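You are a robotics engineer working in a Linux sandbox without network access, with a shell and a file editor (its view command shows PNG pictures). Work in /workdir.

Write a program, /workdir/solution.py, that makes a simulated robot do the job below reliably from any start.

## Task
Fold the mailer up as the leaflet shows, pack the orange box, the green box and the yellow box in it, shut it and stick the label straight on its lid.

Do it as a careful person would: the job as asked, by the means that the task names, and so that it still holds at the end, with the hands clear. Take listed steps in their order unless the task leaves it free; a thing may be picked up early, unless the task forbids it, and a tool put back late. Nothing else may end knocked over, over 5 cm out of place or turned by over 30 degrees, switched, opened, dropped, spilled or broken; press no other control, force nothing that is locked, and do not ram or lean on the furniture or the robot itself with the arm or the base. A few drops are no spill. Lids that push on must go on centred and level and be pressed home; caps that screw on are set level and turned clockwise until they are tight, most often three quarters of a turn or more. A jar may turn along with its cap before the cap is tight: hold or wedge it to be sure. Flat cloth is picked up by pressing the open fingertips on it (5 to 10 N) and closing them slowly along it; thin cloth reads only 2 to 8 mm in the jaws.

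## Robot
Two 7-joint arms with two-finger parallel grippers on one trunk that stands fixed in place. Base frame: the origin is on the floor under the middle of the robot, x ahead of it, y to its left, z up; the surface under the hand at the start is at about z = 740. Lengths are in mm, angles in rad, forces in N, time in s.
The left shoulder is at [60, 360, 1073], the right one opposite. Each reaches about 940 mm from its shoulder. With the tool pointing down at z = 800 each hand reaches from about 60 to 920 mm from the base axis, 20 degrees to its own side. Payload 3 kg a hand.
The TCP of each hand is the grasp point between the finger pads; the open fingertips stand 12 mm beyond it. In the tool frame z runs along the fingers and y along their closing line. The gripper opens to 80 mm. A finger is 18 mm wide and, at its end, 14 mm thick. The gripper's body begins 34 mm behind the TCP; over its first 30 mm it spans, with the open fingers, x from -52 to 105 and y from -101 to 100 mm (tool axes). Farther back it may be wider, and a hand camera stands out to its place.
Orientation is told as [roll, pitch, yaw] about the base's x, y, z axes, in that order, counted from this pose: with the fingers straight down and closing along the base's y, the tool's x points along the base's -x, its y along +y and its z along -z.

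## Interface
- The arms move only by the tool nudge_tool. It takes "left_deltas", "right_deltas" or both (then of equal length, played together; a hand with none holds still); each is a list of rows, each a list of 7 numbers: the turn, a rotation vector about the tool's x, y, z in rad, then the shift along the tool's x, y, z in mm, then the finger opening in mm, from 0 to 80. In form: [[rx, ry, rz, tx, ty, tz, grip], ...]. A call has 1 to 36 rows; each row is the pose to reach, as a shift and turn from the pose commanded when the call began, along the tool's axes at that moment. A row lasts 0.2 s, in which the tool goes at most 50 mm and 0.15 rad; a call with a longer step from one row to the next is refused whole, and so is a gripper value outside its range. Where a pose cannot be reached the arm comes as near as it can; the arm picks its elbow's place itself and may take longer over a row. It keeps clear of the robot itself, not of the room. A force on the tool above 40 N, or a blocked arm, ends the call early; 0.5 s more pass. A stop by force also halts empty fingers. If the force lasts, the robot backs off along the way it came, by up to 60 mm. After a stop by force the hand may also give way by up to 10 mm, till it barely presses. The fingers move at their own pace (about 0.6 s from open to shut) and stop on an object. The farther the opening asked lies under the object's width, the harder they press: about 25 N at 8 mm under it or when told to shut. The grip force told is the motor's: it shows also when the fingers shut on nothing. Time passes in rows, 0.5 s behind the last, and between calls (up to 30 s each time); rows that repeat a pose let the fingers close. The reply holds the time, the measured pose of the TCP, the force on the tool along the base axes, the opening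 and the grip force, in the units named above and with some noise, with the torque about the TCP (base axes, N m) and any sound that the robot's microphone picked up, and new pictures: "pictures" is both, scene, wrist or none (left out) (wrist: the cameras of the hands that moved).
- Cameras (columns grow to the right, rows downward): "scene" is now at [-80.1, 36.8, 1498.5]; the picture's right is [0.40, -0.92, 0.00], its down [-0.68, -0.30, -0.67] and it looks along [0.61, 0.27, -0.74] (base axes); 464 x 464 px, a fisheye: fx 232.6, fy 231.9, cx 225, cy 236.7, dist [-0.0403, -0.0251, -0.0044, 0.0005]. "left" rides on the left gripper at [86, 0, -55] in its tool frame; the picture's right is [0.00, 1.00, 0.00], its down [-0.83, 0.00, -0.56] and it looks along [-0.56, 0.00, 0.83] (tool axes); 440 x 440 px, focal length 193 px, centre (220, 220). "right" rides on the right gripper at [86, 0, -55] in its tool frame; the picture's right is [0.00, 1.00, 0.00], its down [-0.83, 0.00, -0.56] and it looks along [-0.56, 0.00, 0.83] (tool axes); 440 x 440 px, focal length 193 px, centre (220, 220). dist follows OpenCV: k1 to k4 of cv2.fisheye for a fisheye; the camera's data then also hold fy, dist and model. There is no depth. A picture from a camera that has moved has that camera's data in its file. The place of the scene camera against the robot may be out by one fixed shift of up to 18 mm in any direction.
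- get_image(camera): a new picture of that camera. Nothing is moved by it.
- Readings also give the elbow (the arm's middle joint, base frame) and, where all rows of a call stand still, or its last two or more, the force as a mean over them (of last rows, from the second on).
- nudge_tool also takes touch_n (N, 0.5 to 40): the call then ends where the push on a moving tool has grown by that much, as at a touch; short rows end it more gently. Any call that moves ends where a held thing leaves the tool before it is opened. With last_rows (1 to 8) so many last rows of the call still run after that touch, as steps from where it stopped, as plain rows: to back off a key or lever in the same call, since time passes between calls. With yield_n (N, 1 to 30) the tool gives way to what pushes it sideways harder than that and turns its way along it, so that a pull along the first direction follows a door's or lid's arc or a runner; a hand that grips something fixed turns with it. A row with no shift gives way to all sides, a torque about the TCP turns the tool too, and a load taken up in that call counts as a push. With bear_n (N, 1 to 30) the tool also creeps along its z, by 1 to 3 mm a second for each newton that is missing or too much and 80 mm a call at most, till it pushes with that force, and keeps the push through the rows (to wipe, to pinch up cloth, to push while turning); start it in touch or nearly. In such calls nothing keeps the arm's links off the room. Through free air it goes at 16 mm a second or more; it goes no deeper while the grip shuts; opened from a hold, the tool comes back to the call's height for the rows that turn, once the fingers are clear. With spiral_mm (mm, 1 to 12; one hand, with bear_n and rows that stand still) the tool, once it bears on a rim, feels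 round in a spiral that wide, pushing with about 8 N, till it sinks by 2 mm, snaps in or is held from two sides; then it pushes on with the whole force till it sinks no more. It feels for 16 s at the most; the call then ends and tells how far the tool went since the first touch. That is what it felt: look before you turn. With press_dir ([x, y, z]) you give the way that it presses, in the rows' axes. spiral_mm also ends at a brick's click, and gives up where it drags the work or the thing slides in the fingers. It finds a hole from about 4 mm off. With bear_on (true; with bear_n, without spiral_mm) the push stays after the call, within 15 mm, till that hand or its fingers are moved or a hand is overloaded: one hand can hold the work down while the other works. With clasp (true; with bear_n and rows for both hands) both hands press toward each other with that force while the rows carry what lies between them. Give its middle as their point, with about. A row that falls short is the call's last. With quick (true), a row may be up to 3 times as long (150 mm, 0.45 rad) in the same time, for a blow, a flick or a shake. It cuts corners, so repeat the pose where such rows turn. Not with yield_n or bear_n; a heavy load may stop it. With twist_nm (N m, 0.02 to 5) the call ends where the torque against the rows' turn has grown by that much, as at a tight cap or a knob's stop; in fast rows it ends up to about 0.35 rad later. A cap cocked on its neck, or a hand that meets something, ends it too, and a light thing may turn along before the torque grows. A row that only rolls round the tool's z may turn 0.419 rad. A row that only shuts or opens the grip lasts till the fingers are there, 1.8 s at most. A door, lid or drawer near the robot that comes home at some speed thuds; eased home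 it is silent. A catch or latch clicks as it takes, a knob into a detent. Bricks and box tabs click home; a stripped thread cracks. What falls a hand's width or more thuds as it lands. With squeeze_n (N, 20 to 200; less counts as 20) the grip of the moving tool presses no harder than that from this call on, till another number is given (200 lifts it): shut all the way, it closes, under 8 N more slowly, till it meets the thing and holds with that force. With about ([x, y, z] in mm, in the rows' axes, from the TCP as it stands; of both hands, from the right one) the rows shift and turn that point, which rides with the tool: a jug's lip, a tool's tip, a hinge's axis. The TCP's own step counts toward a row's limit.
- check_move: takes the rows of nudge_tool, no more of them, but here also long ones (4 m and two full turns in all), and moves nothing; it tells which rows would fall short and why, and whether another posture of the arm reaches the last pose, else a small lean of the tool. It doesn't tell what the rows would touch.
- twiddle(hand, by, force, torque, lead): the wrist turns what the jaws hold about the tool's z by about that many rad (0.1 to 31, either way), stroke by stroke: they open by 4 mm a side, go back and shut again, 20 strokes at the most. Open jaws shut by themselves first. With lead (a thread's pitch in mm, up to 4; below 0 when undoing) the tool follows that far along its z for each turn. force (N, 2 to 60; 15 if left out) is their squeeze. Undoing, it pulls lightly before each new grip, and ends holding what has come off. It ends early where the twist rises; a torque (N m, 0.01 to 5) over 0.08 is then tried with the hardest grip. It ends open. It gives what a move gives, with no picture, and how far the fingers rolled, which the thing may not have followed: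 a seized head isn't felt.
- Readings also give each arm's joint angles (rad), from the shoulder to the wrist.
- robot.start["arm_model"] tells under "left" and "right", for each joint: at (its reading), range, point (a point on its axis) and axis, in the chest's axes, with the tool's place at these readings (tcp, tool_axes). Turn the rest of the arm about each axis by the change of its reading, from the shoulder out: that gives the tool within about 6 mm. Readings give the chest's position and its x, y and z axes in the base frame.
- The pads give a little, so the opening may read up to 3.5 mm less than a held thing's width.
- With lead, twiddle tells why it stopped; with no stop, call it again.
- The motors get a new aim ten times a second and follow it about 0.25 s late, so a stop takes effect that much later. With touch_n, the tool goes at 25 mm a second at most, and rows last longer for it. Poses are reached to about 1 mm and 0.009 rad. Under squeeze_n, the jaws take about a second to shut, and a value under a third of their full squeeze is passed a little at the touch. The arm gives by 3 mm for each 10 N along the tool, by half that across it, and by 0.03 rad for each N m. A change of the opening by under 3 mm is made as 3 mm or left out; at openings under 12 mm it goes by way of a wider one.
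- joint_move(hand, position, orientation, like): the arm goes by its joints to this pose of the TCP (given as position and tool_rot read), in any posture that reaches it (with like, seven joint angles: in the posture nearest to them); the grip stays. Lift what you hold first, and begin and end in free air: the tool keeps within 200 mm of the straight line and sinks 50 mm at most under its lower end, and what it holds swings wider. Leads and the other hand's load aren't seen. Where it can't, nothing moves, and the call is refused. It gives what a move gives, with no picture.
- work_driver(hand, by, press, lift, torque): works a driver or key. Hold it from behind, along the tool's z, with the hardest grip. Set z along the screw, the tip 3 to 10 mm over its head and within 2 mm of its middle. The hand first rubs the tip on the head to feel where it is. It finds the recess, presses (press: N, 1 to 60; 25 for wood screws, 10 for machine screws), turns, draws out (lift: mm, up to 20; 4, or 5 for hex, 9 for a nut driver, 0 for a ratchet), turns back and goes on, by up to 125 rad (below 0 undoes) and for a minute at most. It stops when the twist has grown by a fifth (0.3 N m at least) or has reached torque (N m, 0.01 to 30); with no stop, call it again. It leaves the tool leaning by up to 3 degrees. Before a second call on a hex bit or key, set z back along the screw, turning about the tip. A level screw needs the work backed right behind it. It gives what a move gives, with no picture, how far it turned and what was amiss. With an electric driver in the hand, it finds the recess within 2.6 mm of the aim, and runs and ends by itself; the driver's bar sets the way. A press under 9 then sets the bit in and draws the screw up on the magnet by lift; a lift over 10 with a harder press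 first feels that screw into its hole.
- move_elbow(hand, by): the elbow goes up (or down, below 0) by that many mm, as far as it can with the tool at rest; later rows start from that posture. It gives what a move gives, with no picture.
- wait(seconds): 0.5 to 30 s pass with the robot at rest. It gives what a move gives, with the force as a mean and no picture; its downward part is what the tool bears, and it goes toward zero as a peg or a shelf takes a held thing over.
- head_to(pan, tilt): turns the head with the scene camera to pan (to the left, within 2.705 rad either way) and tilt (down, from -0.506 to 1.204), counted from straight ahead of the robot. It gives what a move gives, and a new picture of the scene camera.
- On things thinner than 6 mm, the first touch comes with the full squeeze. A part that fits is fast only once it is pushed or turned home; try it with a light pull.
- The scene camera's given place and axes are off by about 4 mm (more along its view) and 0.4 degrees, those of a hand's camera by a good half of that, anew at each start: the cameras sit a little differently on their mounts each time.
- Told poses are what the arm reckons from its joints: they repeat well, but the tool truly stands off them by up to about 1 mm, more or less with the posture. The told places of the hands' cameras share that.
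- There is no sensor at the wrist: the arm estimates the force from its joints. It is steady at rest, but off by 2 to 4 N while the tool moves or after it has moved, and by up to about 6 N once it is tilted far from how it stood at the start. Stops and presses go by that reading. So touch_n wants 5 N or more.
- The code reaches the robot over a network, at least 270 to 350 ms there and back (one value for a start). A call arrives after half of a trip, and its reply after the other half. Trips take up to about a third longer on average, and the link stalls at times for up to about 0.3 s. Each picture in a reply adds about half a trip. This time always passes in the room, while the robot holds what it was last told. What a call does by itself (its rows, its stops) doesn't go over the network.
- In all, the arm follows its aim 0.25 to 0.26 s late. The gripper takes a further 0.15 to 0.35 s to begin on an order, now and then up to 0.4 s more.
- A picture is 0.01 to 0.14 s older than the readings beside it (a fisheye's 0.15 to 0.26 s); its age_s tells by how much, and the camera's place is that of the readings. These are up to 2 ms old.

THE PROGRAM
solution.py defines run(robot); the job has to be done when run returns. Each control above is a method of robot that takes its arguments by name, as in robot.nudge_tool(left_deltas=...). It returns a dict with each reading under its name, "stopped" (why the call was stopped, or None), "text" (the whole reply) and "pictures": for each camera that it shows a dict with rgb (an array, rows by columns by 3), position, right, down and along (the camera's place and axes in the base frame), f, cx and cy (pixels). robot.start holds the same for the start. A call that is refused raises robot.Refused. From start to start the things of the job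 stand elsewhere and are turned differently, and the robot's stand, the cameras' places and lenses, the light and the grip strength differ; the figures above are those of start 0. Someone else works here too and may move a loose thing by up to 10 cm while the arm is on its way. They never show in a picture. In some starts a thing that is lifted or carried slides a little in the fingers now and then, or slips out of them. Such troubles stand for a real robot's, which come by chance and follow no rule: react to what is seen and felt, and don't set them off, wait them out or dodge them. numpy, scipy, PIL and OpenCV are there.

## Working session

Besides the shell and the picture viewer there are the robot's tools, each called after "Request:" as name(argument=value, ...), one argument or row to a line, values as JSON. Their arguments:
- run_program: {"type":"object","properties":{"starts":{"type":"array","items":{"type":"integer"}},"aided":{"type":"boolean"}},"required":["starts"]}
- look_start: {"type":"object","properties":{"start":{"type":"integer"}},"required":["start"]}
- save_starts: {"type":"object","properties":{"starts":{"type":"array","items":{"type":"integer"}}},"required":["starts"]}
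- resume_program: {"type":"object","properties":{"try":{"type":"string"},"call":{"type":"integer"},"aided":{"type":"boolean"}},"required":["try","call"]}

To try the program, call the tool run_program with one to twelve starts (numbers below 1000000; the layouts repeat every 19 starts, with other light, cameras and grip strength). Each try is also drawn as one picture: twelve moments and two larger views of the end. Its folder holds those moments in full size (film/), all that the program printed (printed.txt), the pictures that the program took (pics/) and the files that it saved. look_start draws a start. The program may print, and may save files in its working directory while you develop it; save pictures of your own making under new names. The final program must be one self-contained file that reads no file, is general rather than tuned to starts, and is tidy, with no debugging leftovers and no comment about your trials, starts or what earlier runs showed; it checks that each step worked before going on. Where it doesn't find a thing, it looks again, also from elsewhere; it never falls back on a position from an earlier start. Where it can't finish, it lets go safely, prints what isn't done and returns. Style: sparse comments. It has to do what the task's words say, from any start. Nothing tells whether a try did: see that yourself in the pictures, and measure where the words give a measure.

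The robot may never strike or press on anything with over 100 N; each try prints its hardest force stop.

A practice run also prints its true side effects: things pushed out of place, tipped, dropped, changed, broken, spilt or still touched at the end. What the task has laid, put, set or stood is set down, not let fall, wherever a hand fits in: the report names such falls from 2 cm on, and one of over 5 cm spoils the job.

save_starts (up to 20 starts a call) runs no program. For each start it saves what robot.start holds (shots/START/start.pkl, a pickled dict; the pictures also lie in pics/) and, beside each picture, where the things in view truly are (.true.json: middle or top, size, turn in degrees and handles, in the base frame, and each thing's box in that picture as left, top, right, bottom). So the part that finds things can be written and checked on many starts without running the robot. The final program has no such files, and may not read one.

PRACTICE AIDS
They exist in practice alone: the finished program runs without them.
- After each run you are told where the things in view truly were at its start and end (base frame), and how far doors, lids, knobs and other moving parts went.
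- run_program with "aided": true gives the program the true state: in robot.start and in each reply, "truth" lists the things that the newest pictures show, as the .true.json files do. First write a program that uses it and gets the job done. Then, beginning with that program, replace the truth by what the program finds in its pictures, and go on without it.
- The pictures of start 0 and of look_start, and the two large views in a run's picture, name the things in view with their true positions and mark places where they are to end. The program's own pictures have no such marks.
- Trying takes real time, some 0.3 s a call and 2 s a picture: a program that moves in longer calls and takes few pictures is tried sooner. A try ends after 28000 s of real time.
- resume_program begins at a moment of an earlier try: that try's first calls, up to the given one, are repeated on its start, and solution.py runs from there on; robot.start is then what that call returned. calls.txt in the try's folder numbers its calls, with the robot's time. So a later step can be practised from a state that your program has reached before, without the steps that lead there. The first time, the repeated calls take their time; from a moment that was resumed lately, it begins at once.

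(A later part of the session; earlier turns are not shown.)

```bash
cd /workdir; cat > lib0.py <<'E'
import numpy as np, cv2, pickle
from scipy.spatial.transform import Rotation as Rot
np.set_printoptions(precision=1, suppress=True, linewidth=200)
R0 = np.diag([-1.0, 1.0, -1.0])
def rot(axis, deg):
    a = {'x': [1, 0, 0], 'y': [0, 1, 0], 'z': [0, 0, 1]}[axis] if isinstance(axis, str) else axis
    a = np.array(a, float)
    return Rot.from_rotvec(a / np.linalg.norm(a) * np.radians(deg)).as_matrix()
class Bot:
    def __init__(s, robot):
        s.r = robot; s.last = robot.start; s.cmd = {}; s.grip = {}
        for h in ('left', 'right'):
            s.cmd[h] = s.pose(h); s.grip[h] = min(80.0, s.last[h + '_width'])
    def pose(s, h):
        return np.array(s.last[h + '_position'], float), Rot.from_euler('xyz', s.last[h + '_tool_rot']).as_matrix() @ R0
    def go(s, step=40, turn=0.13, log=True, **kw):
        paths = {h: kw.pop(h) for h in ('left', 'right') if h in kw}
        n = len(next(iter(paths.values())))
        rows = {h: [] for h in paths}
        cur = {h: (*s.cmd[h], s.grip[h]) for h in paths}
        for i in range(n):
            tgt = {}
            k = 1
            for h in paths:
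                w = paths[h][i]
                p = cur[h][0] if w[0] is None else np.array(w[0], float)
                R = cur[h][1] if w[1] is None else w[1]
                g = cur[h][2] if len(w) < 3 or w[2] is None else w[2]
                rv = Rot.from_matrix(cur[h][1].T @ R).as_rotvec()
                k = max(k, int(np.ceil(np.linalg.norm(p - cur[h][0]) / step)), int(np.ceil(np.linalg.norm(rv) / turn)))
                tgt[h] = (p, R, g, rv)
            for h in paths:
                p, R, g, rv = tgt[h]
                for j in range(1, k + 1):
                    rows[h].append((cur[h][0] + (p - cur[h][0]) * j / k, cur[h][1] @ Rot.from_rotvec(rv * j / k).as_matrix(), g))
                cur[h] = (p, R, g)
        N = len(next(iter(rows.values())))
        pics = kw.pop('pictures', None)
        for a in range(0, N, 36):
            args = dict(kw)
            for h in paths:
                p0, Rc = s.cmd[h]
                args[h + '_deltas'] = [[*map(float, Rot.from_matrix(Rc.T @ R).as_rotvec()), *map(float, Rc.T @ (p - p0)), float(g)] for p, R, g in rows[h][a:a + 36]]
            if pics and a + 36 >= N: args['pictures'] = pics
            s.last = s.r.nudge_tool(**args)
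            for h in paths:
                p, R, g = rows[h][a:a + 36][-1]
                s.cmd[h] = (p, R); s.grip[h] = g
                if s.last['stopped'] or 'bear_n' in kw or 'yield_n' in kw or np.linalg.norm(s.pose(h)[0] - p) > 8:
                    s.cmd[h] = s.pose(h)
                if log: print(f"  t={s.last['clock']:.1f}", h, 'at', s.pose(h)[0], 'err', s.pose(h)[0] - p, 'F', np.array(s.last[h + '_ft_force']), 'w', s.last[h + '_width'], s.last['stopped'] or '')
            if s.last['stopped']: break
        return s.last
E
cat > exp.py <<'E'
def run(robot):
    b = Bot(robot)
    print(robot.start.get('truth'))
    # leaflet close-ups
    r = b.go(right=[([450,-400,1050], R0)], left=[([595,192,1051], R0)])
    print(r['text'])
    def campose(c, look, flip=False):
        look = np.array(look, float); look /= np.linalg.norm(look)
        right = np.cross(look, [0,0,1]); right /= np.linalg.norm(right); right = -right
        down = np.cross(look, right)
        C = np.array([right, down, look]).T
        Ct = np.array([[0,1,0],[-0.8277,0,-0.5612],[-0.5612,0,0.8277]]).T
        R = C @ Ct.T
        return np.array(c) - R @ np.array([86,0,-55.]), R
    for c in [(760,200,960),(840,290,960),(830,190,960),(820,90,960),(820,90,880),(830,190,880),(840,290,880)]:
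        p, R = campose(c, [1,-0.11,-0.35])
        print(p)
        b.go(left=[(p, R)], pictures='wrist')
E
cat lib0.py exp.py > solution.py
```

```text
(no output)
```

Request:
run_program(
  starts=[0],
  aided=true,
)

```text
start 0: the program ran to its end; ended at 18 s after 8 calls; force stops 0; side effects: none; picture: runs/002_start0/film.png
truly, at the start (base frame, mm): mailer middle [523.0, 65.0, 741.0], turned -95.0 degrees; orange box middle [584.0, -273.0, 756.0], turned -84.0 degrees; mailer inside top [527.0, 64.0, 743.0], turned -95.0 degrees; green box middle [668.0, -269.0, 756.0], turned -91.0 degrees; yellow box middle [752.0, -264.0, 756.0], turned -85.0 degrees; label middle [661.0, 444.0, 815.0], turned -91.0 degrees; mailer left back ear middle [629.0, 179.0, 741.0], turned to 0.0 degrees (shut 90.0, open 0.0); mailer left outer wall middle [534.0, 199.0, 741.0], turned to 0.0 degrees (shut 90.0, open 0.0); mailer left wall top middle [537.0, 239.0, 741.0], turned to 0.0 degrees (shut 90.0, open 0.0); mailer left inner wall middle [540.0, 278.0, 741.0], turned to 0.0 degrees (shut 90.0, open 0.0); mailer left lid wing middle [726.0, 163.0, 741.0], turned to 0.0 degrees (shut 90.0, open 0.0); mailer right inner wall middle [506.0, -149.0, 741.0], turned to 0.0 degrees (shut 90.0, open 0.0); mailer back wall middle [621.0, 57.0, 741.0], turned to -0.0 degrees (shut 90.0, open 0.0); service kit board middle [669.0, -268.0, 744.0], turned -87.0 degrees; mailer left front ear middle [437.0, 195.0, 741.0], turned to -0.0 degrees (shut 90.0, open 0.0); mailer right wall top middle [509.0, -110.0, 741.0], turned to 0.0 degrees (shut 90.0, open 0.0)
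truly, at the end (base frame, mm): mailer middle [523.0, 65.0, 741.0], turned -95.0 degrees; orange box middle [584.0, -273.0, 756.0], turned -84.0 degrees; mailer inside top [527.0, 64.0, 743.0], turned -95.0 degrees; green box middle [668.0, -269.0, 756.0], turned -91.0 degrees; yellow box middle [752.0, -264.0, 756.0], turned -85.0 degrees; label middle [661.0, 444.0, 815.0], turned -91.0 degrees; mailer leaflet middle [1048.0, 151.0, 873.0], turned -99.0 degrees; mailer left lid wing middle [726.0, 163.0, 741.0], turned to 0.0 degrees (shut 90.0, open 0.0); mailer tuck flap middle [809.0, 41.0, 741.0], turned to -0.0 degrees (shut 90.0, open 0.0); label feeder middle [687.0, 444.0, 777.0], turned -91.0 degrees; mailer lid middle [717.0, 49.0, 741.0], turned to -0.0 degrees (shut 90.0, open 0.0); mailer left back ear middle [629.0, 179.0, 741.0], turned to 0.0 degrees (shut 90.0, open 0.0); service kit board middle [669.0, -268.0, 744.0], turned -87.0 degrees; mailer right inner wall middle [506.0, -149.0, 741.0], turned to 0.0 degrees (shut 90.0, open 0.0); mailer back wall middle [621.0, 57.0, 741.0], turned to -0.0 degrees (shut 90.0, open 0.0); mailer right wall top middle [509.0, -110.0, 741.0], turned to 0.0 degrees (shut 90.0, open 0.0)
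truly, parts that move: mailer left back ear turns from 90 (shut) to 0 (open) degrees: 0 at the start, 0 to 0 on the way, 0 at the end; mailer left outer wall turns from 90 (shut) to 0 (open) degrees: 0 at the start, 0 to 0 on the way, 0 at the end; mailer left wall top turns from 90 (shut) to 0 (open) degrees: 0 at the start, 0 to 0 on the way, 0 at the end; mailer left inner wall turns from 90 (shut) to 0 (open) degrees: 0 at the start, 0 to 0 on the way, 0 at the end; mailer left lid wing turns from 90 (shut) to 0 (open) degrees: 0 at the start, 0 to 0 on the way, 0 at the end; mailer right inner wall turns from 90 (shut) to 0 (open) degrees: 0 at the start, 0 to 0 on the way, 0 at the end; mailer back wall turns from 90 (shut) to 0 (open) degrees: -0 at the start, -0 to -0 on the way, -0 at the end; mailer left front ear turns from 90 (shut) to 0 (open) degrees: -0 at the start, -0 to -0 on the way, -0 at the end
ame': 'mailer back wall', 'centre': [621.0, 57.0, 741.0], 'moves': 'turns', 'axis': [-0.08, -1.0, 0.0], 'pivot': [584.0, 60.0, 741.0], 'now': -0.0, 'shut_open': [90.0, 0.0]}, {'name': 'service kit board', 'centre': [669.0, -268.0, 744.0], 'size': [130.0, 280.0, 8.0], 'yaw': -87.0, 'tilt': 0, 'foot_top_z': [740.0, 748.0]}, {'name': 'mailer left front ear', 'centre': [437.0, 195.0, 741.0], 'handles': [[442.0, 216.0, 741.0]], 'moves': 'turns', 'axis': [1.0, -0.08, 0.0], 'pivot': [432.0, 167.0, 741.0], 'now': -0.0, 'shut_open': [90.0, 0.0]}, {'name': 'mailer right wall top', 'centre': [509.0, -110.0, 741.0], 'moves': 'turns', 'axis': [-1.0, 0.08, 0.0], 'pivot': [509.0, -106.0, 741.0], 'now': 0.0, 'shut_open': [90.0, 0.0]}]
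  t=2.3 left at [ 595.1  191.9 1051.2] err [ 0.1 -0.1  0.2] F [-0.2  0.2  0.1] w 80.2 
  t=2.3 right at [ 451.1 -400.1 1050. ] err [ 1.1 -0.1  0. ] F [-0.4 -0.3 -0.8] w 80.2 
clock: 2.3
left_position: [595.1, 191.9, 1051.2]
left_tool_rot: [0.0, 0.002, 0.0]
left_ft_force: [-0.2, 0.2, 0.1]
left_wrist_torque: [0.05, 0.05, 0.01]
left_width: 80.2
left_grip_force: 0.0
left_joint angles: [0.208, 0.058, 0.098, 2.049, -0.007, 1.035, 0.309]
left_elbow: [156.9, 330.8, 1384.0]
right_position: [451.1, -400.1, 1050.0]
right_tool_rot: [0.0, -0.002, -0.002]
right_ft_force: [-0.4, -0.3, -0.8]
right_wrist_torque: [-0.01, 0.0, 0.01]
right_width: 80.2
right_grip_force: 0.0
right_joint angles: [-0.019, -0.452, -0.079, 2.588, -0.04, 1.004, -0.068]
right_elbow: [-4.0, -365.1, 1392.9]
left joints allow a turn about the tool's z of: [3.84, -1.745]
right joints allow a turn about the tool's z of: [2.967, -4.363]
chest position: [0.2, -0.0, 1072.8]
chest axes: [[1.0, -0.0001, -0.0001], [0.0001, 1.0, 0.0], [0.0001, 0.0, 1.0]]
head pan, tilt: [0.414, 0.838]
[861.2 188.9 967.3]
  t=4.8 left at [860.9 189.1 967.1] err [-0.3  0.2 -0.2] F [ 2.8 -0.4  1.1] w 80.2 
[941.2 278.9 967.3]
  t=7.4 left at [941.7 277.9 967.4] err [ 0.5 -1.   0.1] F [-0.6  1.1 -0.2] w 80.2 
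[931.2 178.9 967.3]
  t=9.9 left at [931.7 180.4 967.9] err [0.5 1.5 0.6] F [ 1.2  0.3 -0.4] w 80.2 
[921.2  78.9 967.3]
  t=12.0 left at [920.6  79.4 966.9] err [-0.6  0.5 -0.4] F [-0.2  0.7  1.3] w 80.2 
[921.2  78.9 887.3]
  t=14.2 left at [921.   79.5 887.4] err [-0.2  0.6  0.1] F [ 2.1  0.8 -0.1] w 80.2 
[931.2 178.9 887.3]
  t=16.0 left at [931.6 179.5 887.8] err [0.4 0.6 0.5] F [-0.6  2.8 -1.3] w 80.2 
[941.2 278.9 887.3]
  t=17.8 left at [941.5 278.5 887.1] err [ 0.3 -0.4 -0.2] F [ 1.2  1.3 -0.7] w 80.2
```

```bash
cd /workdir; ls -R runs/002_start0; cat runs/002_start0/calls.txt | cut -c1-300; cat > mont.py <<'E'
import sys
from PIL import Image
out=sys.argv[1]; cols=int(sys.argv[2]); size=int(sys.argv[3]); fs=sys.argv[4:]
ims=[Image.open(f).convert('RGB') for f in fs]
ims=[i.resize((size,int(size*i.height/i.width)),Image.LANCZOS) for i in ims]
h=max(i.height for i in ims)
M=Image.new('RGB',(cols*size,h*((len(ims)+cols-1)//cols)))
for k,i in enumerate(ims): M.paste(i,((k%cols)*size,(k//cols)*h))
M.save(out)
E
python3 mont.py v/a.png 4 440 runs/002_start0/pics/*left.png
```

```text
runs/002_start0:
calls.txt
film
film.png
pics
printed.txt
solution.py

runs/002_start0/film:
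00_0s.png
01_0s.png
02_7s.png
03_7s.png
04_7s.png
05_7s.png
06_14s.png
07_14s.png
08_14s.png
09_14s.png
10_18s.png
11_18s.png

runs/002_start0/pics:
000_left.json
000_left.png
000_right.json
000_right.png
000_scene.json
000_scene.png
002_left.json
002_left.png
003_left.json
003_left.png
005_left.json
005_left.png
006_left.json
006_left.png
007_left.json
007_left.png
009_left.json
009_left.png
010_left.json
010_left.png
1 2.3 s nudge_tool
2 4.8 s nudge_tool
3 7.4 s nudge_tool
4 9.9 s nudge_tool
5 12.0 s nudge_tool
6 14.2 s nudge_tool
7 16.0 s nudge_tool
8 17.8 s nudge_tool
```

View /workdir/v/a.png

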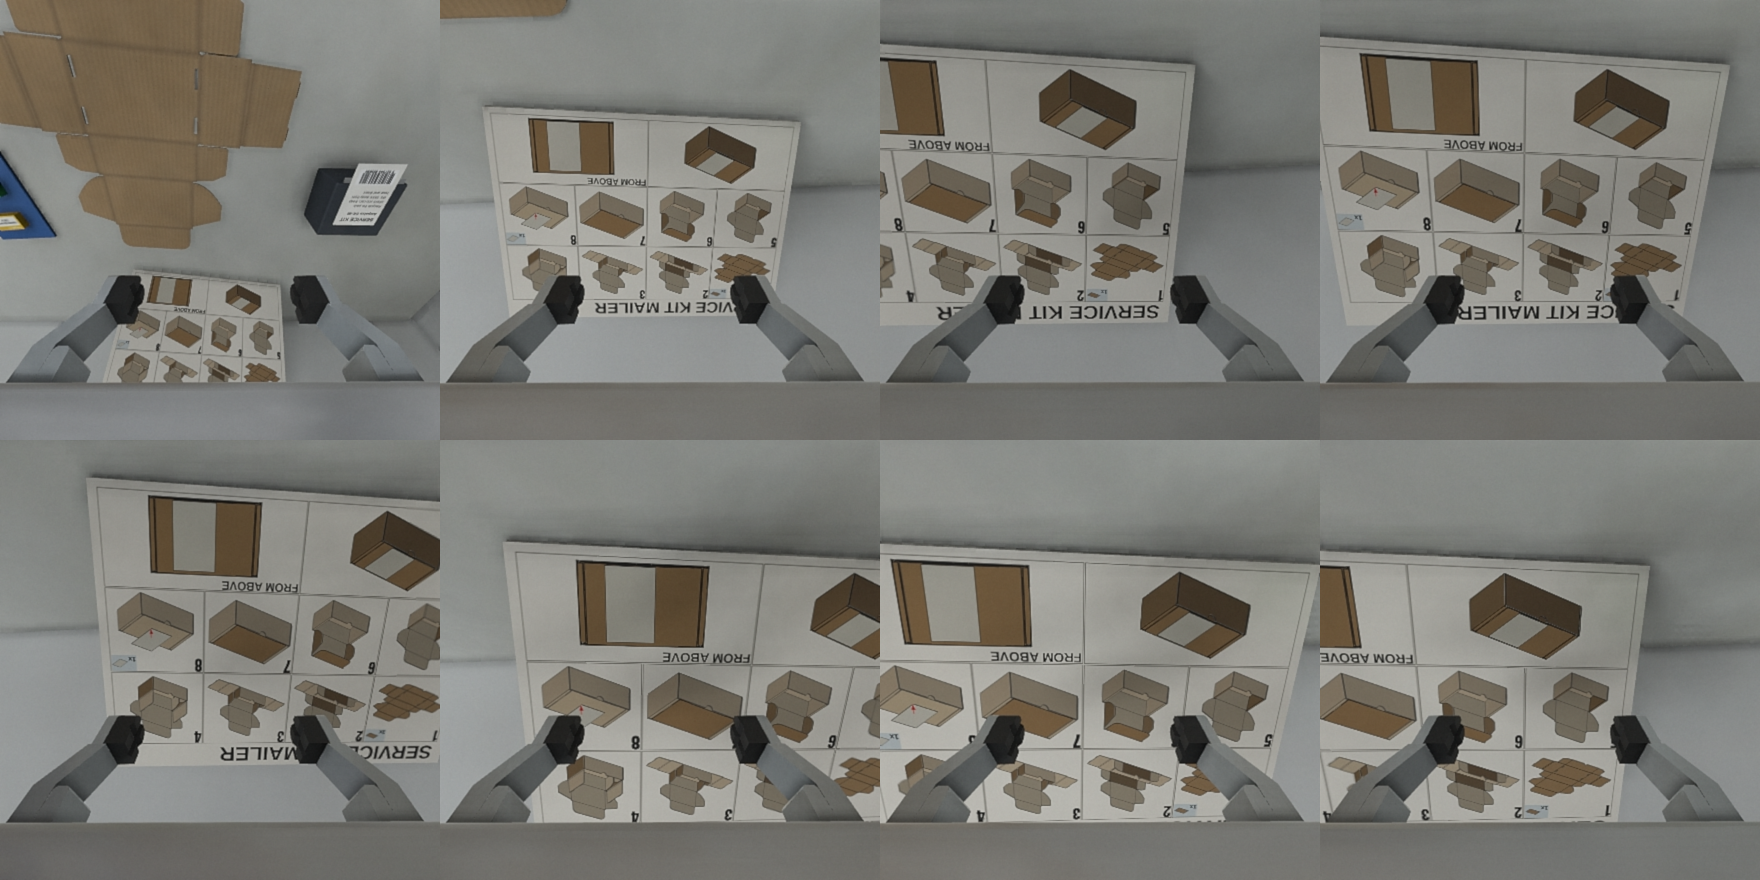

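```bash
cd /workdir; cat > exp.py <<'E'
Ct = np.array([[0,1,0],[-0.8277,0,-0.5612],[-0.5612,0,0.8277]]).T
def campose(c, look, right=None):
    look = np.array(look, float); look /= np.linalg.norm(look)
    if right is None:
        right = np.cross([0,0,1], look)
    right = np.array(right, float); right -= look*(right@look); right /= np.linalg.norm(right)
    down = np.cross(look, right)
    R = np.array([right, down, look]).T @ Ct.T
    return np.array(c) - R @ np.array([86,0,-55.]), R
def run(robot):
    b = Bot(robot)
    r = b.go(right=[([450,-400,1050], R0)], left=[([595,192,1051], R0)])
    print(robot.get_image(camera='left').keys())
    for c in [(900,290,990),(890,200,990),(875,90,990),(860,90,930),(875,200,930),(885,290,930)]:
        p, R = campose(c, [1,-0.15,-0.25])
        b.go(left=[(p, R)], pictures='wrist')
    b.go(left=[([700,250,1000], R0)])
    # blank from above
    for c in [(600,60,1100),(523,200,930),(700,60,950),(470,60,950),(523,140,860)]:
        p, R = campose(c, [0,0,-1], [0,1,0])
        b.go(left=[(p, R)], pictures='wrist')
    # feeder
    b.go(left=[([500,400,1000], R0)])
    for c,l,rr in [((640,444,970),(0,0,-1),(0,1,0)),((470,444,870),(1,0,-0.5),None),((480,330,860),(1,0.7,-0.45),None),((620,270,860),(0.2,1,-0.45),None)]:
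        p, R = campose(c, l, rr)
        b.go(left=[(p, R)], pictures='wrist')
E
cat lib0.py exp.py > solution.py
```

```text
(no output)
```

Request:
run_program(
  starts=[0],
)

```text
start 0: the program ran to its end; ended at 44 s after 19 calls; force stops 0; side effects: none; picture: runs/003_start0/film.png
truly, at the start (base frame, mm): mailer middle [523.0, 65.0, 741.0], turned -95.0 degrees; orange box middle [584.0, -273.0, 756.0], turned -84.0 degrees; mailer inside top [527.0, 64.0, 743.0], turned -95.0 degrees; green box middle [668.0, -269.0, 756.0], turned -91.0 degrees; yellow box middle [752.0, -264.0, 756.0], turned -85.0 degrees; label middle [661.0, 444.0, 815.0], turned -91.0 degrees; mailer left back ear middle [629.0, 179.0, 741.0], turned to 0.0 degrees (shut 90.0, open 0.0); mailer left outer wall middle [534.0, 199.0, 741.0], turned to 0.0 degrees (shut 90.0, open 0.0); mailer left wall top middle [537.0, 239.0, 741.0], turned to 0.0 degrees (shut 90.0, open 0.0); mailer left inner wall middle [540.0, 278.0, 741.0], turned to 0.0 degrees (shut 90.0, open 0.0); mailer left lid wing middle [726.0, 163.0, 741.0], turned to 0.0 degrees (shut 90.0, open 0.0); mailer right inner wall middle [506.0, -149.0, 741.0], turned to 0.0 degrees (shut 90.0, open 0.0); mailer back wall middle [621.0, 57.0, 741.0], turned to -0.0 degrees (shut 90.0, open 0.0); service kit board middle [669.0, -268.0, 744.0], turned -87.0 degrees; mailer left front ear middle [437.0, 195.0, 741.0], turned to -0.0 degrees (shut 90.0, open 0.0); mailer right wall top middle [509.0, -110.0, 741.0], turned to 0.0 degrees (shut 90.0, open 0.0)
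truly, at the end (base frame, mm): mailer middle [523.0, 65.0, 741.0], turned -95.0 degrees; orange box middle [584.0, -273.0, 756.0], turned -84.0 degrees; green box middle [668.0, -269.0, 756.0], turned -91.0 degrees; yellow box middle [752.0, -264.0, 756.0], turned -85.0 degrees; label middle [661.0, 444.0, 815.0], turned -91.0 degrees; label feeder middle [687.0, 444.0, 777.0], turned -91.0 degrees; mailer left inner wall middle [540.0, 278.0, 741.0], turned to 0.0 degrees (shut 90.0, open 0.0); mailer left lid wing middle [726.0, 163.0, 741.0], turned to 0.0 degrees (shut 90.0, open 0.0); mailer back wall middle [621.0, 57.0, 741.0], turned to -0.0 degrees (shut 90.0, open 0.0); mailer lid middle [717.0, 49.0, 741.0], turned to -0.0 degrees (shut 90.0, open 0.0); mailer front wall middle [426.0, 72.0, 741.0], turned to 0.0 degrees (shut 90.0, open 0.0); mailer tuck flap middle [809.0, 41.0, 741.0], turned to -0.0 degrees (shut 90.0, open 0.0); service kit board middle [669.0, -268.0, 744.0], turned -87.0 degrees; mailer right inner wall middle [506.0, -149.0, 741.0], turned to 0.0 degrees (shut 90.0, open 0.0); mailer right wall top middle [509.0, -110.0, 741.0], turned to 0.0 degrees (shut 90.0, open 0.0)
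truly, parts that move: mailer left back ear turns from 90 (shut) to 0 (open) degrees: 0 at the start, 0 to 0 on the way, 0 at the end; mailer left outer wall turns from 90 (shut) to 0 (open) degrees: 0 at the start, 0 to 0 on the way, 0 at the end; mailer left wall top turns from 90 (shut) to 0 (open) degrees: 0 at the start, 0 to 0 on the way, 0 at the end; mailer left inner wall turns from 90 (shut) to 0 (open) degrees: 0 at the start, 0 to 0 on the way, 0 at the end; mailer left lid wing turns from 90 (shut) to 0 (open) degrees: 0 at the start, 0 to 0 on the way, 0 at the end; mailer right inner wall turns from 90 (shut) to 0 (open) degrees: 0 at the start, 0 to 0 on the way, 0 at the end; mailer back wall turns from 90 (shut) to 0 (open) degrees: -0 at the start, -0 to -0 on the way, -0 at the end; mailer left front ear turns from 90 (shut) to 0 (open) degrees: -0 at the start, -0 to -0 on the way, -0 at the end
  t=2.2 left at [ 595.1  192.  1051.2] err [0.1 0.  0.2] F [0.  0.  0.7] w 80.2 
  t=2.2 right at [ 450.2 -400.  1049.7] err [ 0.2  0.  -0.3] F [ 0.1  1.  -1.1] w 80.2 
dict_keys(['stopped', 'text', 'taken', 'pictures'])
  t=6.3 left at [ 973.3  270.  1009.8] err [-26.3  -5.1   3.2] F [-0.2  2.3  1.1] w 80.2 
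  t=8.1 left at [ 972.1  260.9 1009. ] err [-17.5  75.8   2.4] F [0.2 2.  0.2] w 80.2 
  t=9.3 left at [ 970.5  237.5 1009.2] err [ -4.1 162.4   2.6] F [1.6 0.5 0.5] w 80.2 
  t=10.8 left at [965.1 193.2 992.3] err [  5.5 118.1  45.7] F [ 2.6  1.3 -0.3] w 80.2 
  t=12.2 left at [964.8 191.8 980.7] err [-9.8  6.7 34.1] F [ 0.8 -0.3  0.2] w 80.2 
  t=13.8 left at [974.2 238.7 961.3] err [-10.4 -36.4  14.7] F [1.  0.7 0. ] w 80.2 
  t=16.9 left at [700.  249.7 999.5] err [ 0.  -0.3 -0.5] F [ 0.1  0.6 -0.5] w 80.2 
  t=18.8 left at [ 640.6   59.9 1005.9] err [ 0.3 -0.1 -0.3] F [ 1.1 -1.3  0. ] w 80.2 
  t=21.1 left at [564.2 198.3 834.8] err [ 0.9 -1.7 -1.4] F [ 3.8 -0.5  2.3] w 80.2 
  t=23.7 left at [693.5  96.8 849.9] err [-46.8  36.8  -6.3] F [ 2.2 -0.1 -0.2] w 80.2 
  t=26.2 left at [509.9  60.7 856.3] err [-0.4  0.7  0.1] F [ 2.7 -1.  -0.2] w 80.2 
  t=28.1 left at [563.7 139.9 766.6] err [ 0.4 -0.1  0.4] F [ 1.8 -1.3  1.8] w 80.2 
  t=31.1 left at [ 501.4  399.7 1001.1] err [ 1.4 -0.3  1.1] F [3.  1.1 1. ] w 80.2 
  t=33.9 left at [681.2 444.1 878.3] err [0.9 0.1 2.1] F [ 1.9 -1.2  0.2] w 80.2 
  t=37.1 left at [572.  445.8 866.1] err [0.1 1.8 2. ] F [ 0.9  1.9 -0.8] w 80.2 
  t=40.0 left at [564.3 389.  866.5] err [0.8 0.5 1.1] F [-1.3  2.3  1.4] w 80.2 
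  t=44.0 left at [640.9 370.4 860.4] err [0.9 0.3 1.4] F [ 0.  -0.4  1.6] w 80.2
```

```bash
cd /workdir; ls runs/003_start0/pics/*left.png; python3 - <<'E'
from PIL import Image
import glob
fs=sorted(glob.glob('runs/003_start0/pics/*left.png'))[2:8]
ims=[Image.open(f).rotate(180).crop((0,60,440,440)).resize((660,570),Image.LANCZOS) for f in fs]
M=Image.new('RGB',(660*3,570*2))
for k,i in enumerate(ims): M.paste(i,((k%3)*660,(k//3)*570))
M.save('v/a.png')
E
python3 mont.py v/b.png 3 600 $(ls runs/003_start0/pics/*left.png | tail -9)
```

```text
runs/003_start0/pics/000_left.png
runs/003_start0/pics/002_left.png
runs/003_start0/pics/003_left.png
runs/003_start0/pics/005_left.png
runs/003_start0/pics/006_left.png
runs/003_start0/pics/007_left.png
runs/003_start0/pics/008_left.png
runs/003_start0/pics/010_left.png
runs/003_start0/pics/012_left.png
runs/003_start0/pics/014_left.png
runs/003_start0/pics/015_left.png
runs/003_start0/pics/016_left.png
runs/003_start0/pics/018_left.png
runs/003_start0/pics/020_left.png
runs/003_start0/pics/022_left.png
runs/003_start0/pics/023_left.png
runs/003_start0/pics/025_left.png
```

View /workdir/v/a.png

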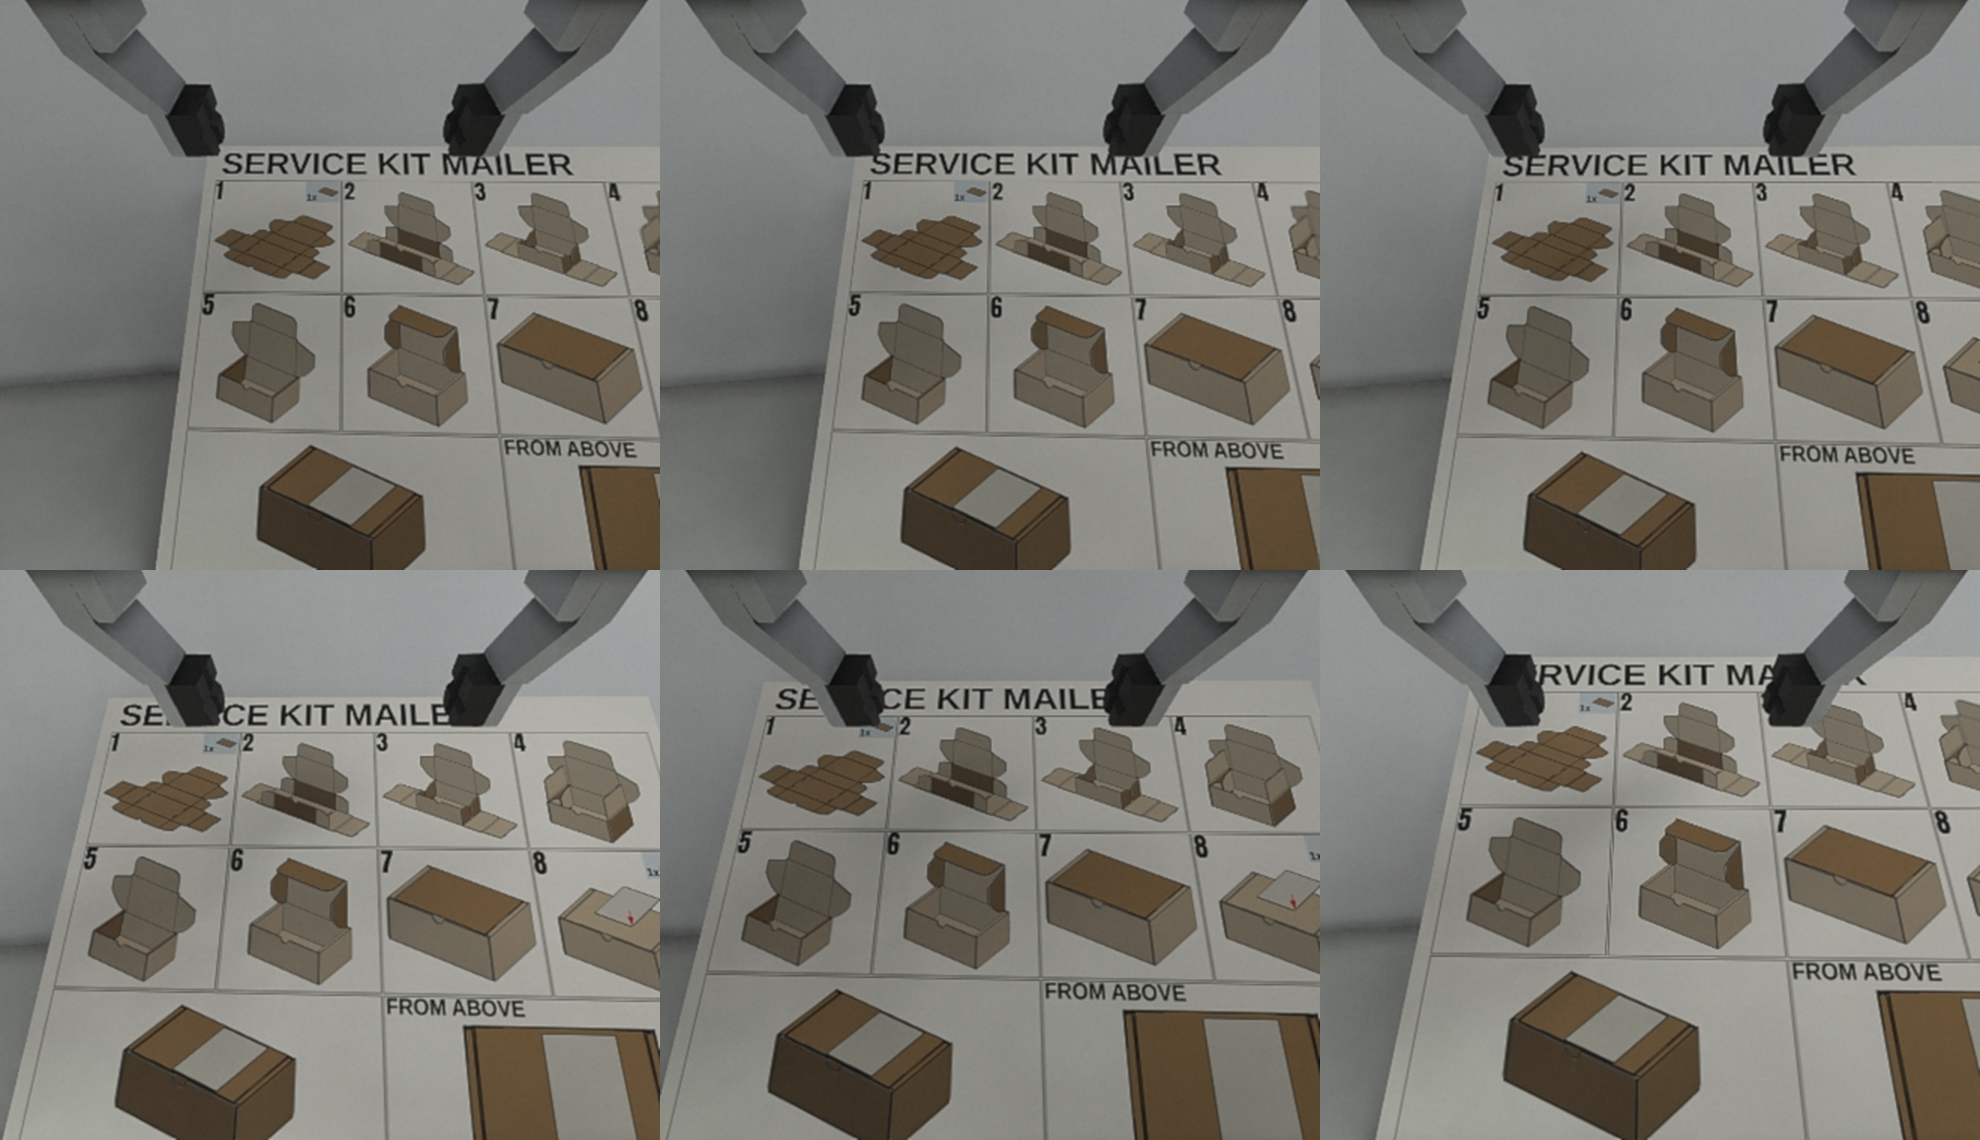

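View /workdir/v/b.png

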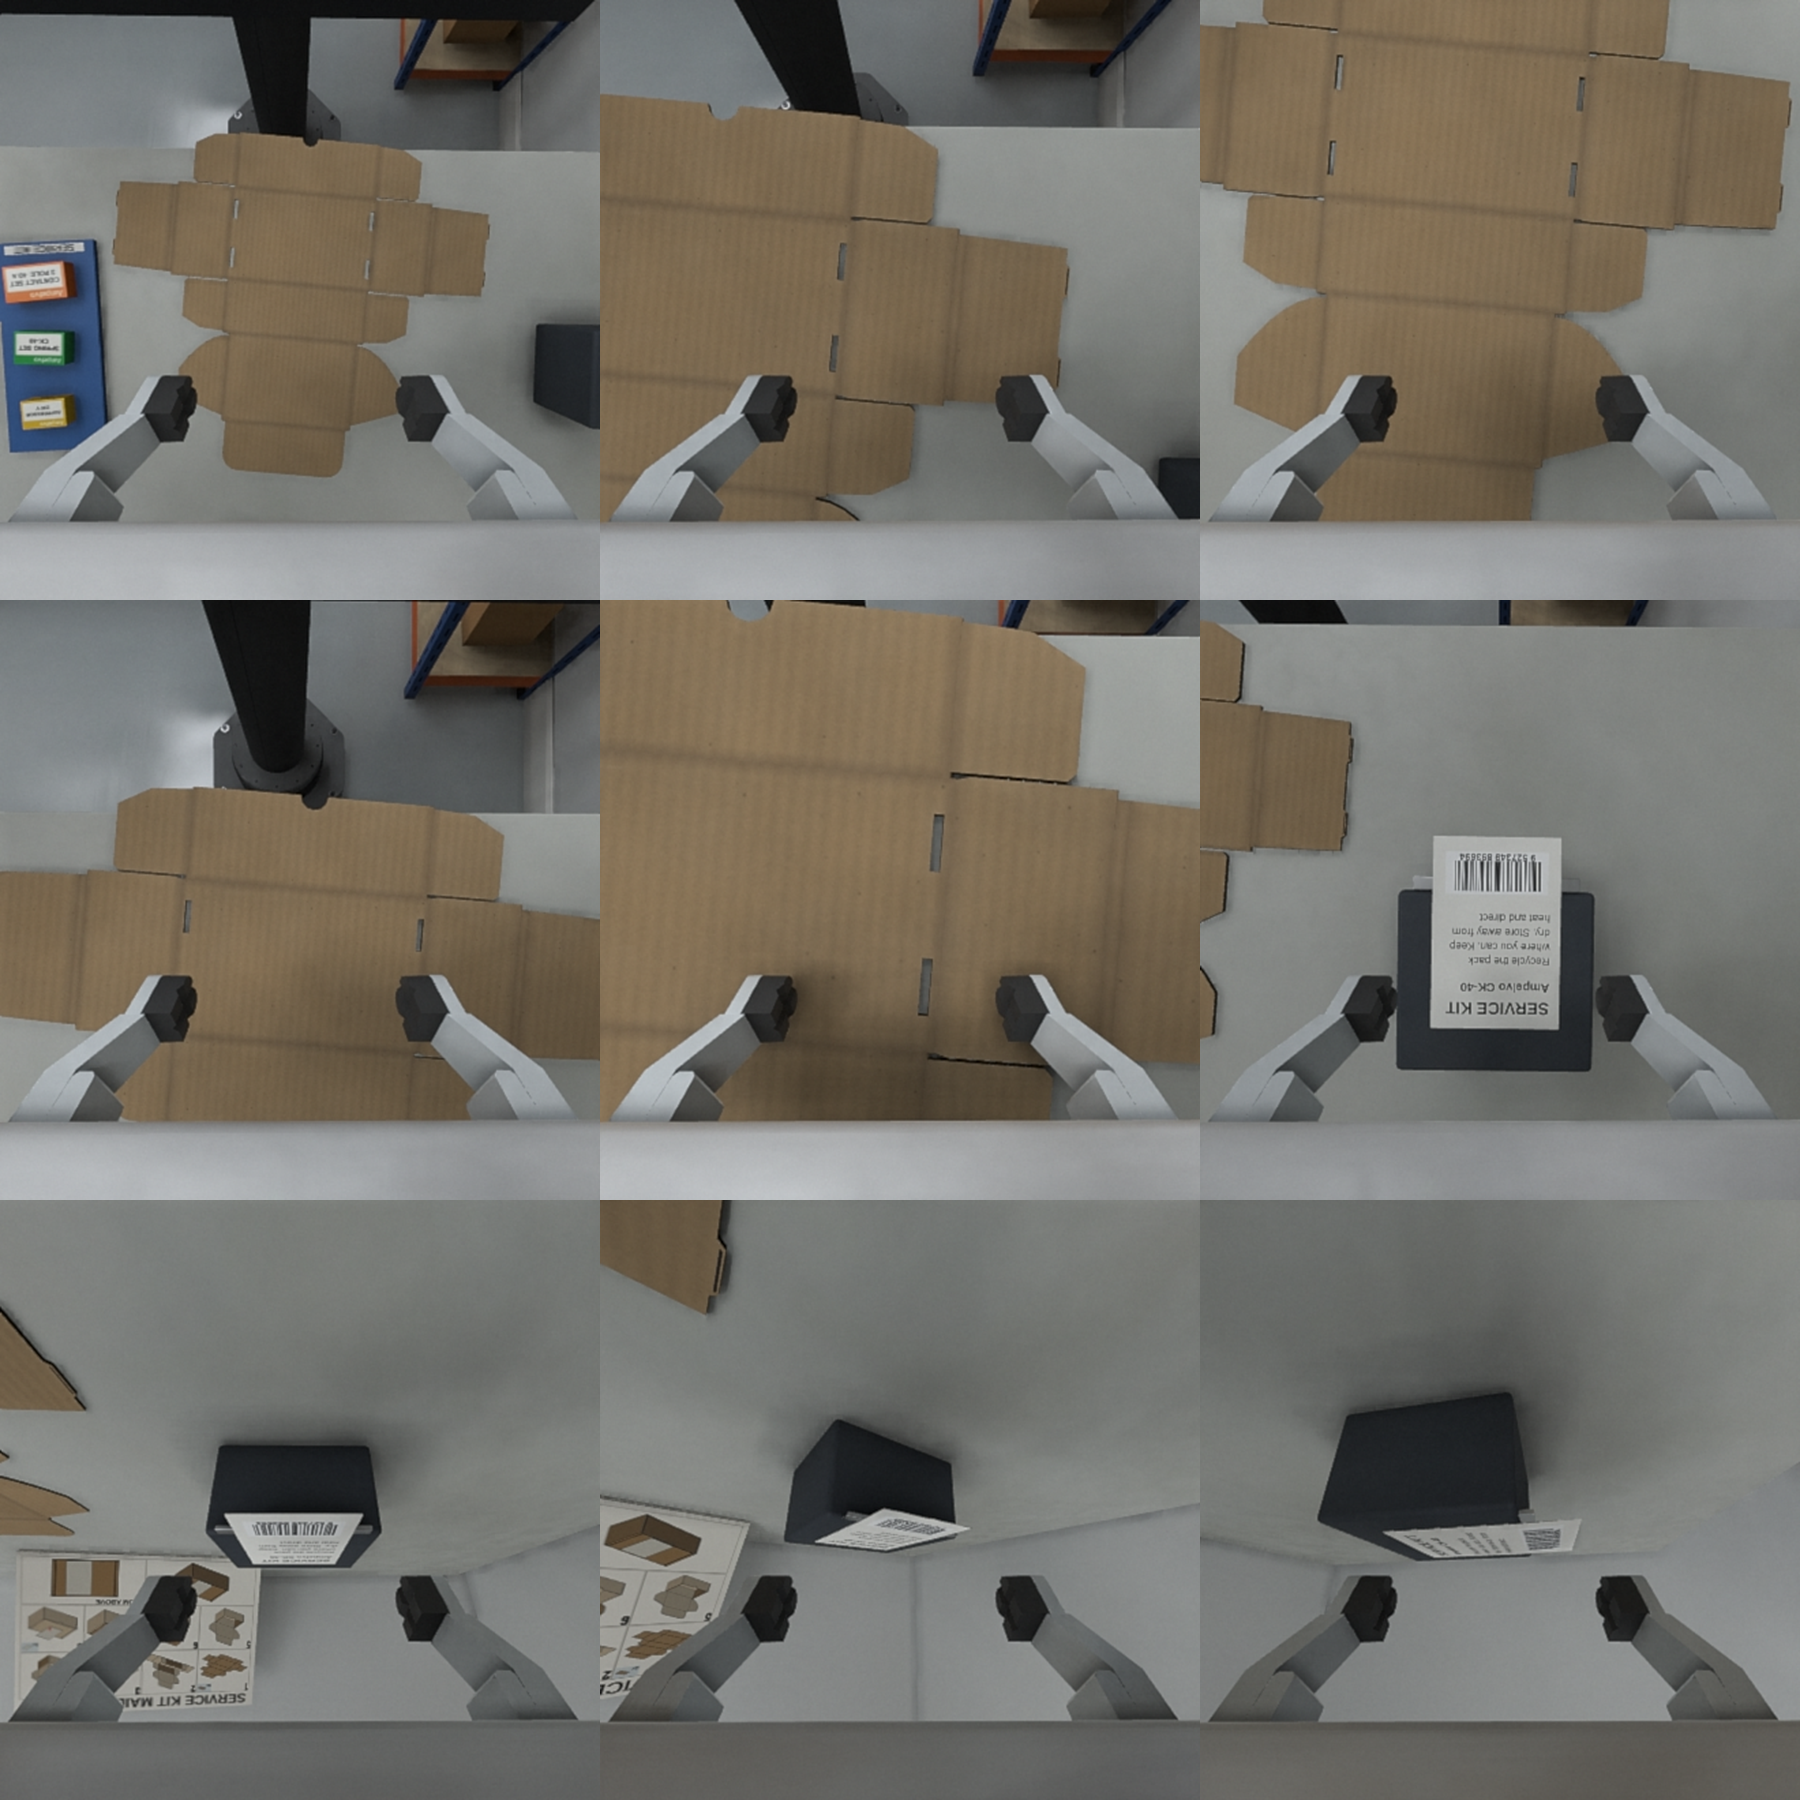

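```bash
cd /workdir; pip list 2>/dev/null | head -60; which gcc g++ cc; cat >> lib0.py <<'E'
Ct = np.array([[0,1,0],[-0.8277,0,-0.5612],[-0.5612,0,0.8277]]).T
def campose(c, look, right=None):
    look = np.array(look, float); look /= np.linalg.norm(look)
    if right is None:
        right = np.cross([0,0,1], look)
    right = np.array(right, float); right -= look*(right@look); right /= np.linalg.norm(right)
    down = np.cross(look, right)
    R = np.array([right, down, look]).T @ Ct.T
    return np.array(c) - R @ np.array([86,0,-55.]), R
E
cat > exp.py <<'E'
def run(robot):
    b = Bot(robot)
    P=np.array([520,-130,1000.])
    p,R=campose((520,170,1040),(0,-1,0))
    b.go(left=[([520,250,1050],R0)])
    b.go(left=[(p,R)])
    log=[]
    def shot():
        r=robot.get_image(camera='left')
        log.append((b.pose('right'),b.grip['right'],r['pictures']['left']))
    for yaw in (0,45,90,135,180):
        b.go(right=[(P,rot('z',yaw)@R0,0 if yaw!=135 else 80)]); shot()
    for yaw in (90,0,-45,-90):
        b.go(right=[(P,rot('z',yaw)@R0,0)]); 
        if yaw<0: shot()
    p,R=campose((520,30,1010),(0,-1,0))
    b.go(left=[(p,R)])
    shot()
    b.go(right=[(P,rot('z',-90)@R0,40)]); shot()
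    b.go(right=[(P+[0,-20,0],rot('z',0)@R0,0)]); shot()
    pickle.dump(log,open('hand.pkl','wb'))
E
cat lib0.py exp.py > solution.py
```

```text
which: no gcc in (/usr/local/sbin:/usr/local/bin:/usr/sbin:/usr/bin:/sbin:/bin)
which: no g++ in (/usr/local/sbin:/usr/local/bin:/usr/sbin:/usr/bin:/sbin:/bin)
which: no cc in (/usr/local/sbin:/usr/local/bin:/usr/sbin:/usr/bin:/sbin:/bin)
```

Request:
run_program(
  starts=[0],
)

```text
start 0: the program ran to its end; ended at 40 s after 24 calls; force stops 1, the hardest at 48 N; side effects: none; picture: runs/004_start0/film.png
truly, at the start (base frame, mm): mailer middle [523.0, 65.0, 741.0], turned -95.0 degrees; orange box middle [584.0, -273.0, 756.0], turned -84.0 degrees; mailer inside top [527.0, 64.0, 743.0], turned -95.0 degrees; green box middle [668.0, -269.0, 756.0], turned -91.0 degrees; yellow box middle [752.0, -264.0, 756.0], turned -85.0 degrees; label middle [661.0, 444.0, 815.0], turned -91.0 degrees; mailer left back ear middle [629.0, 179.0, 741.0], turned to 0.0 degrees (shut 90.0, open 0.0); mailer left outer wall middle [534.0, 199.0, 741.0], turned to 0.0 degrees (shut 90.0, open 0.0); mailer left wall top middle [537.0, 239.0, 741.0], turned to 0.0 degrees (shut 90.0, open 0.0); mailer left inner wall middle [540.0, 278.0, 741.0], turned to 0.0 degrees (shut 90.0, open 0.0); mailer left lid wing middle [726.0, 163.0, 741.0], turned to 0.0 degrees (shut 90.0, open 0.0); mailer right inner wall middle [506.0, -149.0, 741.0], turned to 0.0 degrees (shut 90.0, open 0.0); mailer back wall middle [621.0, 57.0, 741.0], turned to -0.0 degrees (shut 90.0, open 0.0); service kit board middle [669.0, -268.0, 744.0], turned -87.0 degrees; mailer left front ear middle [437.0, 195.0, 741.0],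 turned to -0.0 degrees (shut 90.0, open 0.0); mailer right wall top middle [509.0, -110.0, 741.0], turned to 0.0 degrees (shut 90.0, open 0.0)
truly, at the end (base frame, mm): mailer middle [523.0, 65.0, 741.0], turned -95.0 degrees; orange box middle [584.0, -273.0, 756.0], turned -84.0 degrees; mailer inside top [527.0, 64.0, 743.0], turned -95.0 degrees; green box middle [668.0, -269.0, 756.0], turned -91.0 degrees; yellow box middle [752.0, -264.0, 756.0], turned -85.0 degrees; label middle [661.0, 444.0, 815.0], turned -91.0 degrees; mailer right inner wall middle [506.0, -149.0, 741.0], turned to 0.0 degrees (shut 90.0, open 0.0); mailer right wall top middle [509.0, -110.0, 741.0], turned to 0.0 degrees (shut 90.0, open 0.0); mailer right outer wall middle [512.0, -70.0, 741.0], turned to 0.0 degrees (shut 90.0, open 0.0); mailer right back ear middle [610.0, -65.0, 741.0], turned to 0.0 degrees (shut 90.0, open 0.0); mailer right front ear middle [417.0, -50.0, 741.0], turned to -0.0 degrees (shut 90.0, open 0.0); service kit board middle [669.0, -268.0, 744.0], turned -87.0 degrees; mailer right lid wing middle [708.0, -65.0, 741.0], turned to 0.0 degrees (shut 90.0, open 0.0); mailer back wall middle [621.0, 57.0, 741.0], turned to -0.0 degrees (shut 90.0, open 0.0); mailer front wall middle [426.0, 72.0, 741.0], turned to 0.0 degrees (shut 90.0, open 0.0); mailer lid middle [717.0, 49.0, 741.0], turned to -0.0 degrees (shut 90.0, open 0.0)
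truly, parts that move: mailer left back ear turns from 90 (shut) to 0 (open) degrees: 0 at the start, 0 to 0 on the way, 0 at the end; mailer left outer wall turns from 90 (shut) to 0 (open) degrees: 0 at the start, 0 to 0 on the way, 0 at the end; mailer left wall top turns from 90 (shut) to 0 (open) degrees: 0 at the start, 0 to 0 on the way, 0 at the end; mailer left inner wall turns from 90 (shut) to 0 (open) degrees: 0 at the start, 0 to 0 on the way, 0 at the end; mailer left lid wing turns from 90 (shut) to 0 (open) degrees: 0 at the start, 0 to 0 on the way, 0 at the end; mailer right inner wall turns from 90 (shut) to 0 (open) degrees: 0 at the start, 0 to 0 on the way, 0 at the end; mailer back wall turns from 90 (shut) to 0 (open) degrees: -0 at the start, -0 to -0 on the way, -0 at the end; mailer left front ear turns from 90 (shut) to 0 (open) degrees: -0 at the start, -0 to -0 on the way, -0 at the end
  t=1.3 left at [ 519.4  250.3 1049.5] err [-0.6  0.3 -0.5] F [ 0.5 -1.2  0.6] w 80.2 
  t=5.1 left at [ 519.7   75.9 1080.8] err [-0.3 -0.3  0.5] F [ 3.2 -1.  -0.4] w 80.2 
  t=6.8 right at [ 519.8 -129.6 1000.2] err [-0.2  0.4  0.2] F [-1.4 -1.3 -0.2] w 0.0 
  t=9.9 right at [ 520.1 -129.8 1000.3] err [0.1 0.2 0.3] F [-0.1  0.4  1.3] w 0.0 
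  t=13.1 right at [ 520.2 -129.9 1000.4] err [0.2 0.1 0.4] F [0.6 0.8 0.9] w 0.0 
  t=16.0 right at [ 520.4 -129.9 1000.1] err [0.4 0.1 0.1] F [-0.1  0.8 -0.2] w 80.2 
  t=19.0 right at [ 520.5 -130.1 1000.1] err [ 0.5 -0.1  0.1] F [-1.   0.3  0.6] w 0.0 
  t=23.1 right at [ 520.2 -129.7 1000.2] err [0.2 0.3 0.2] F [-0.9  0.3 -0.1] w 0.0 
  t=26.8 right at [ 520.1 -130.  1000.2] err [0.1 0.  0.2] F [ 0.2  0.4 -0.2] w 0.0 
  t=29.1 right at [ 520.1 -130.1 1000.2] err [ 0.1 -0.1  0.2] F [-0.5 -0.5 -0.8] w 0.0 
  t=31.9 right at [ 520.2 -130.2 1000.2] err [ 0.2 -0.2  0.2] F [-0.6 -0.5  0.2] w 0.0 
  t=34.2 left at [ 522.2  -57.1 1052.3] err [2.2 6.7 2. ] F [ 1.8 13.8  2.9] w 80.2 
  t=36.4 right at [ 521.3 -134.5  997.7] err [ 1.3 -4.5 -2.3] F [  0.4 -11.3  -4. ] w 39.9 
  t=39.4 right at [ 529.5 -142.1  998.4] err [ 9.5  7.9 -1.6] F [-1.2 -0.6 -0.6] w 9.9 stopped in row 8 (right hand): the force on the tool passed its limit at 48 N (the readings are from after the stop) (hand on the other arm); the commanded pose is now the measured one
```

```bash
cd /workdir; ls runs/004_start0 ; python3 mont.py v/b.png 3 620 $(ls runs/004_start0/pics/*left.png | tail -10 | head -9)
```

```text
calls.txt
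film
film.png
hand.pkl
pics
printed.txt
solution.py
```

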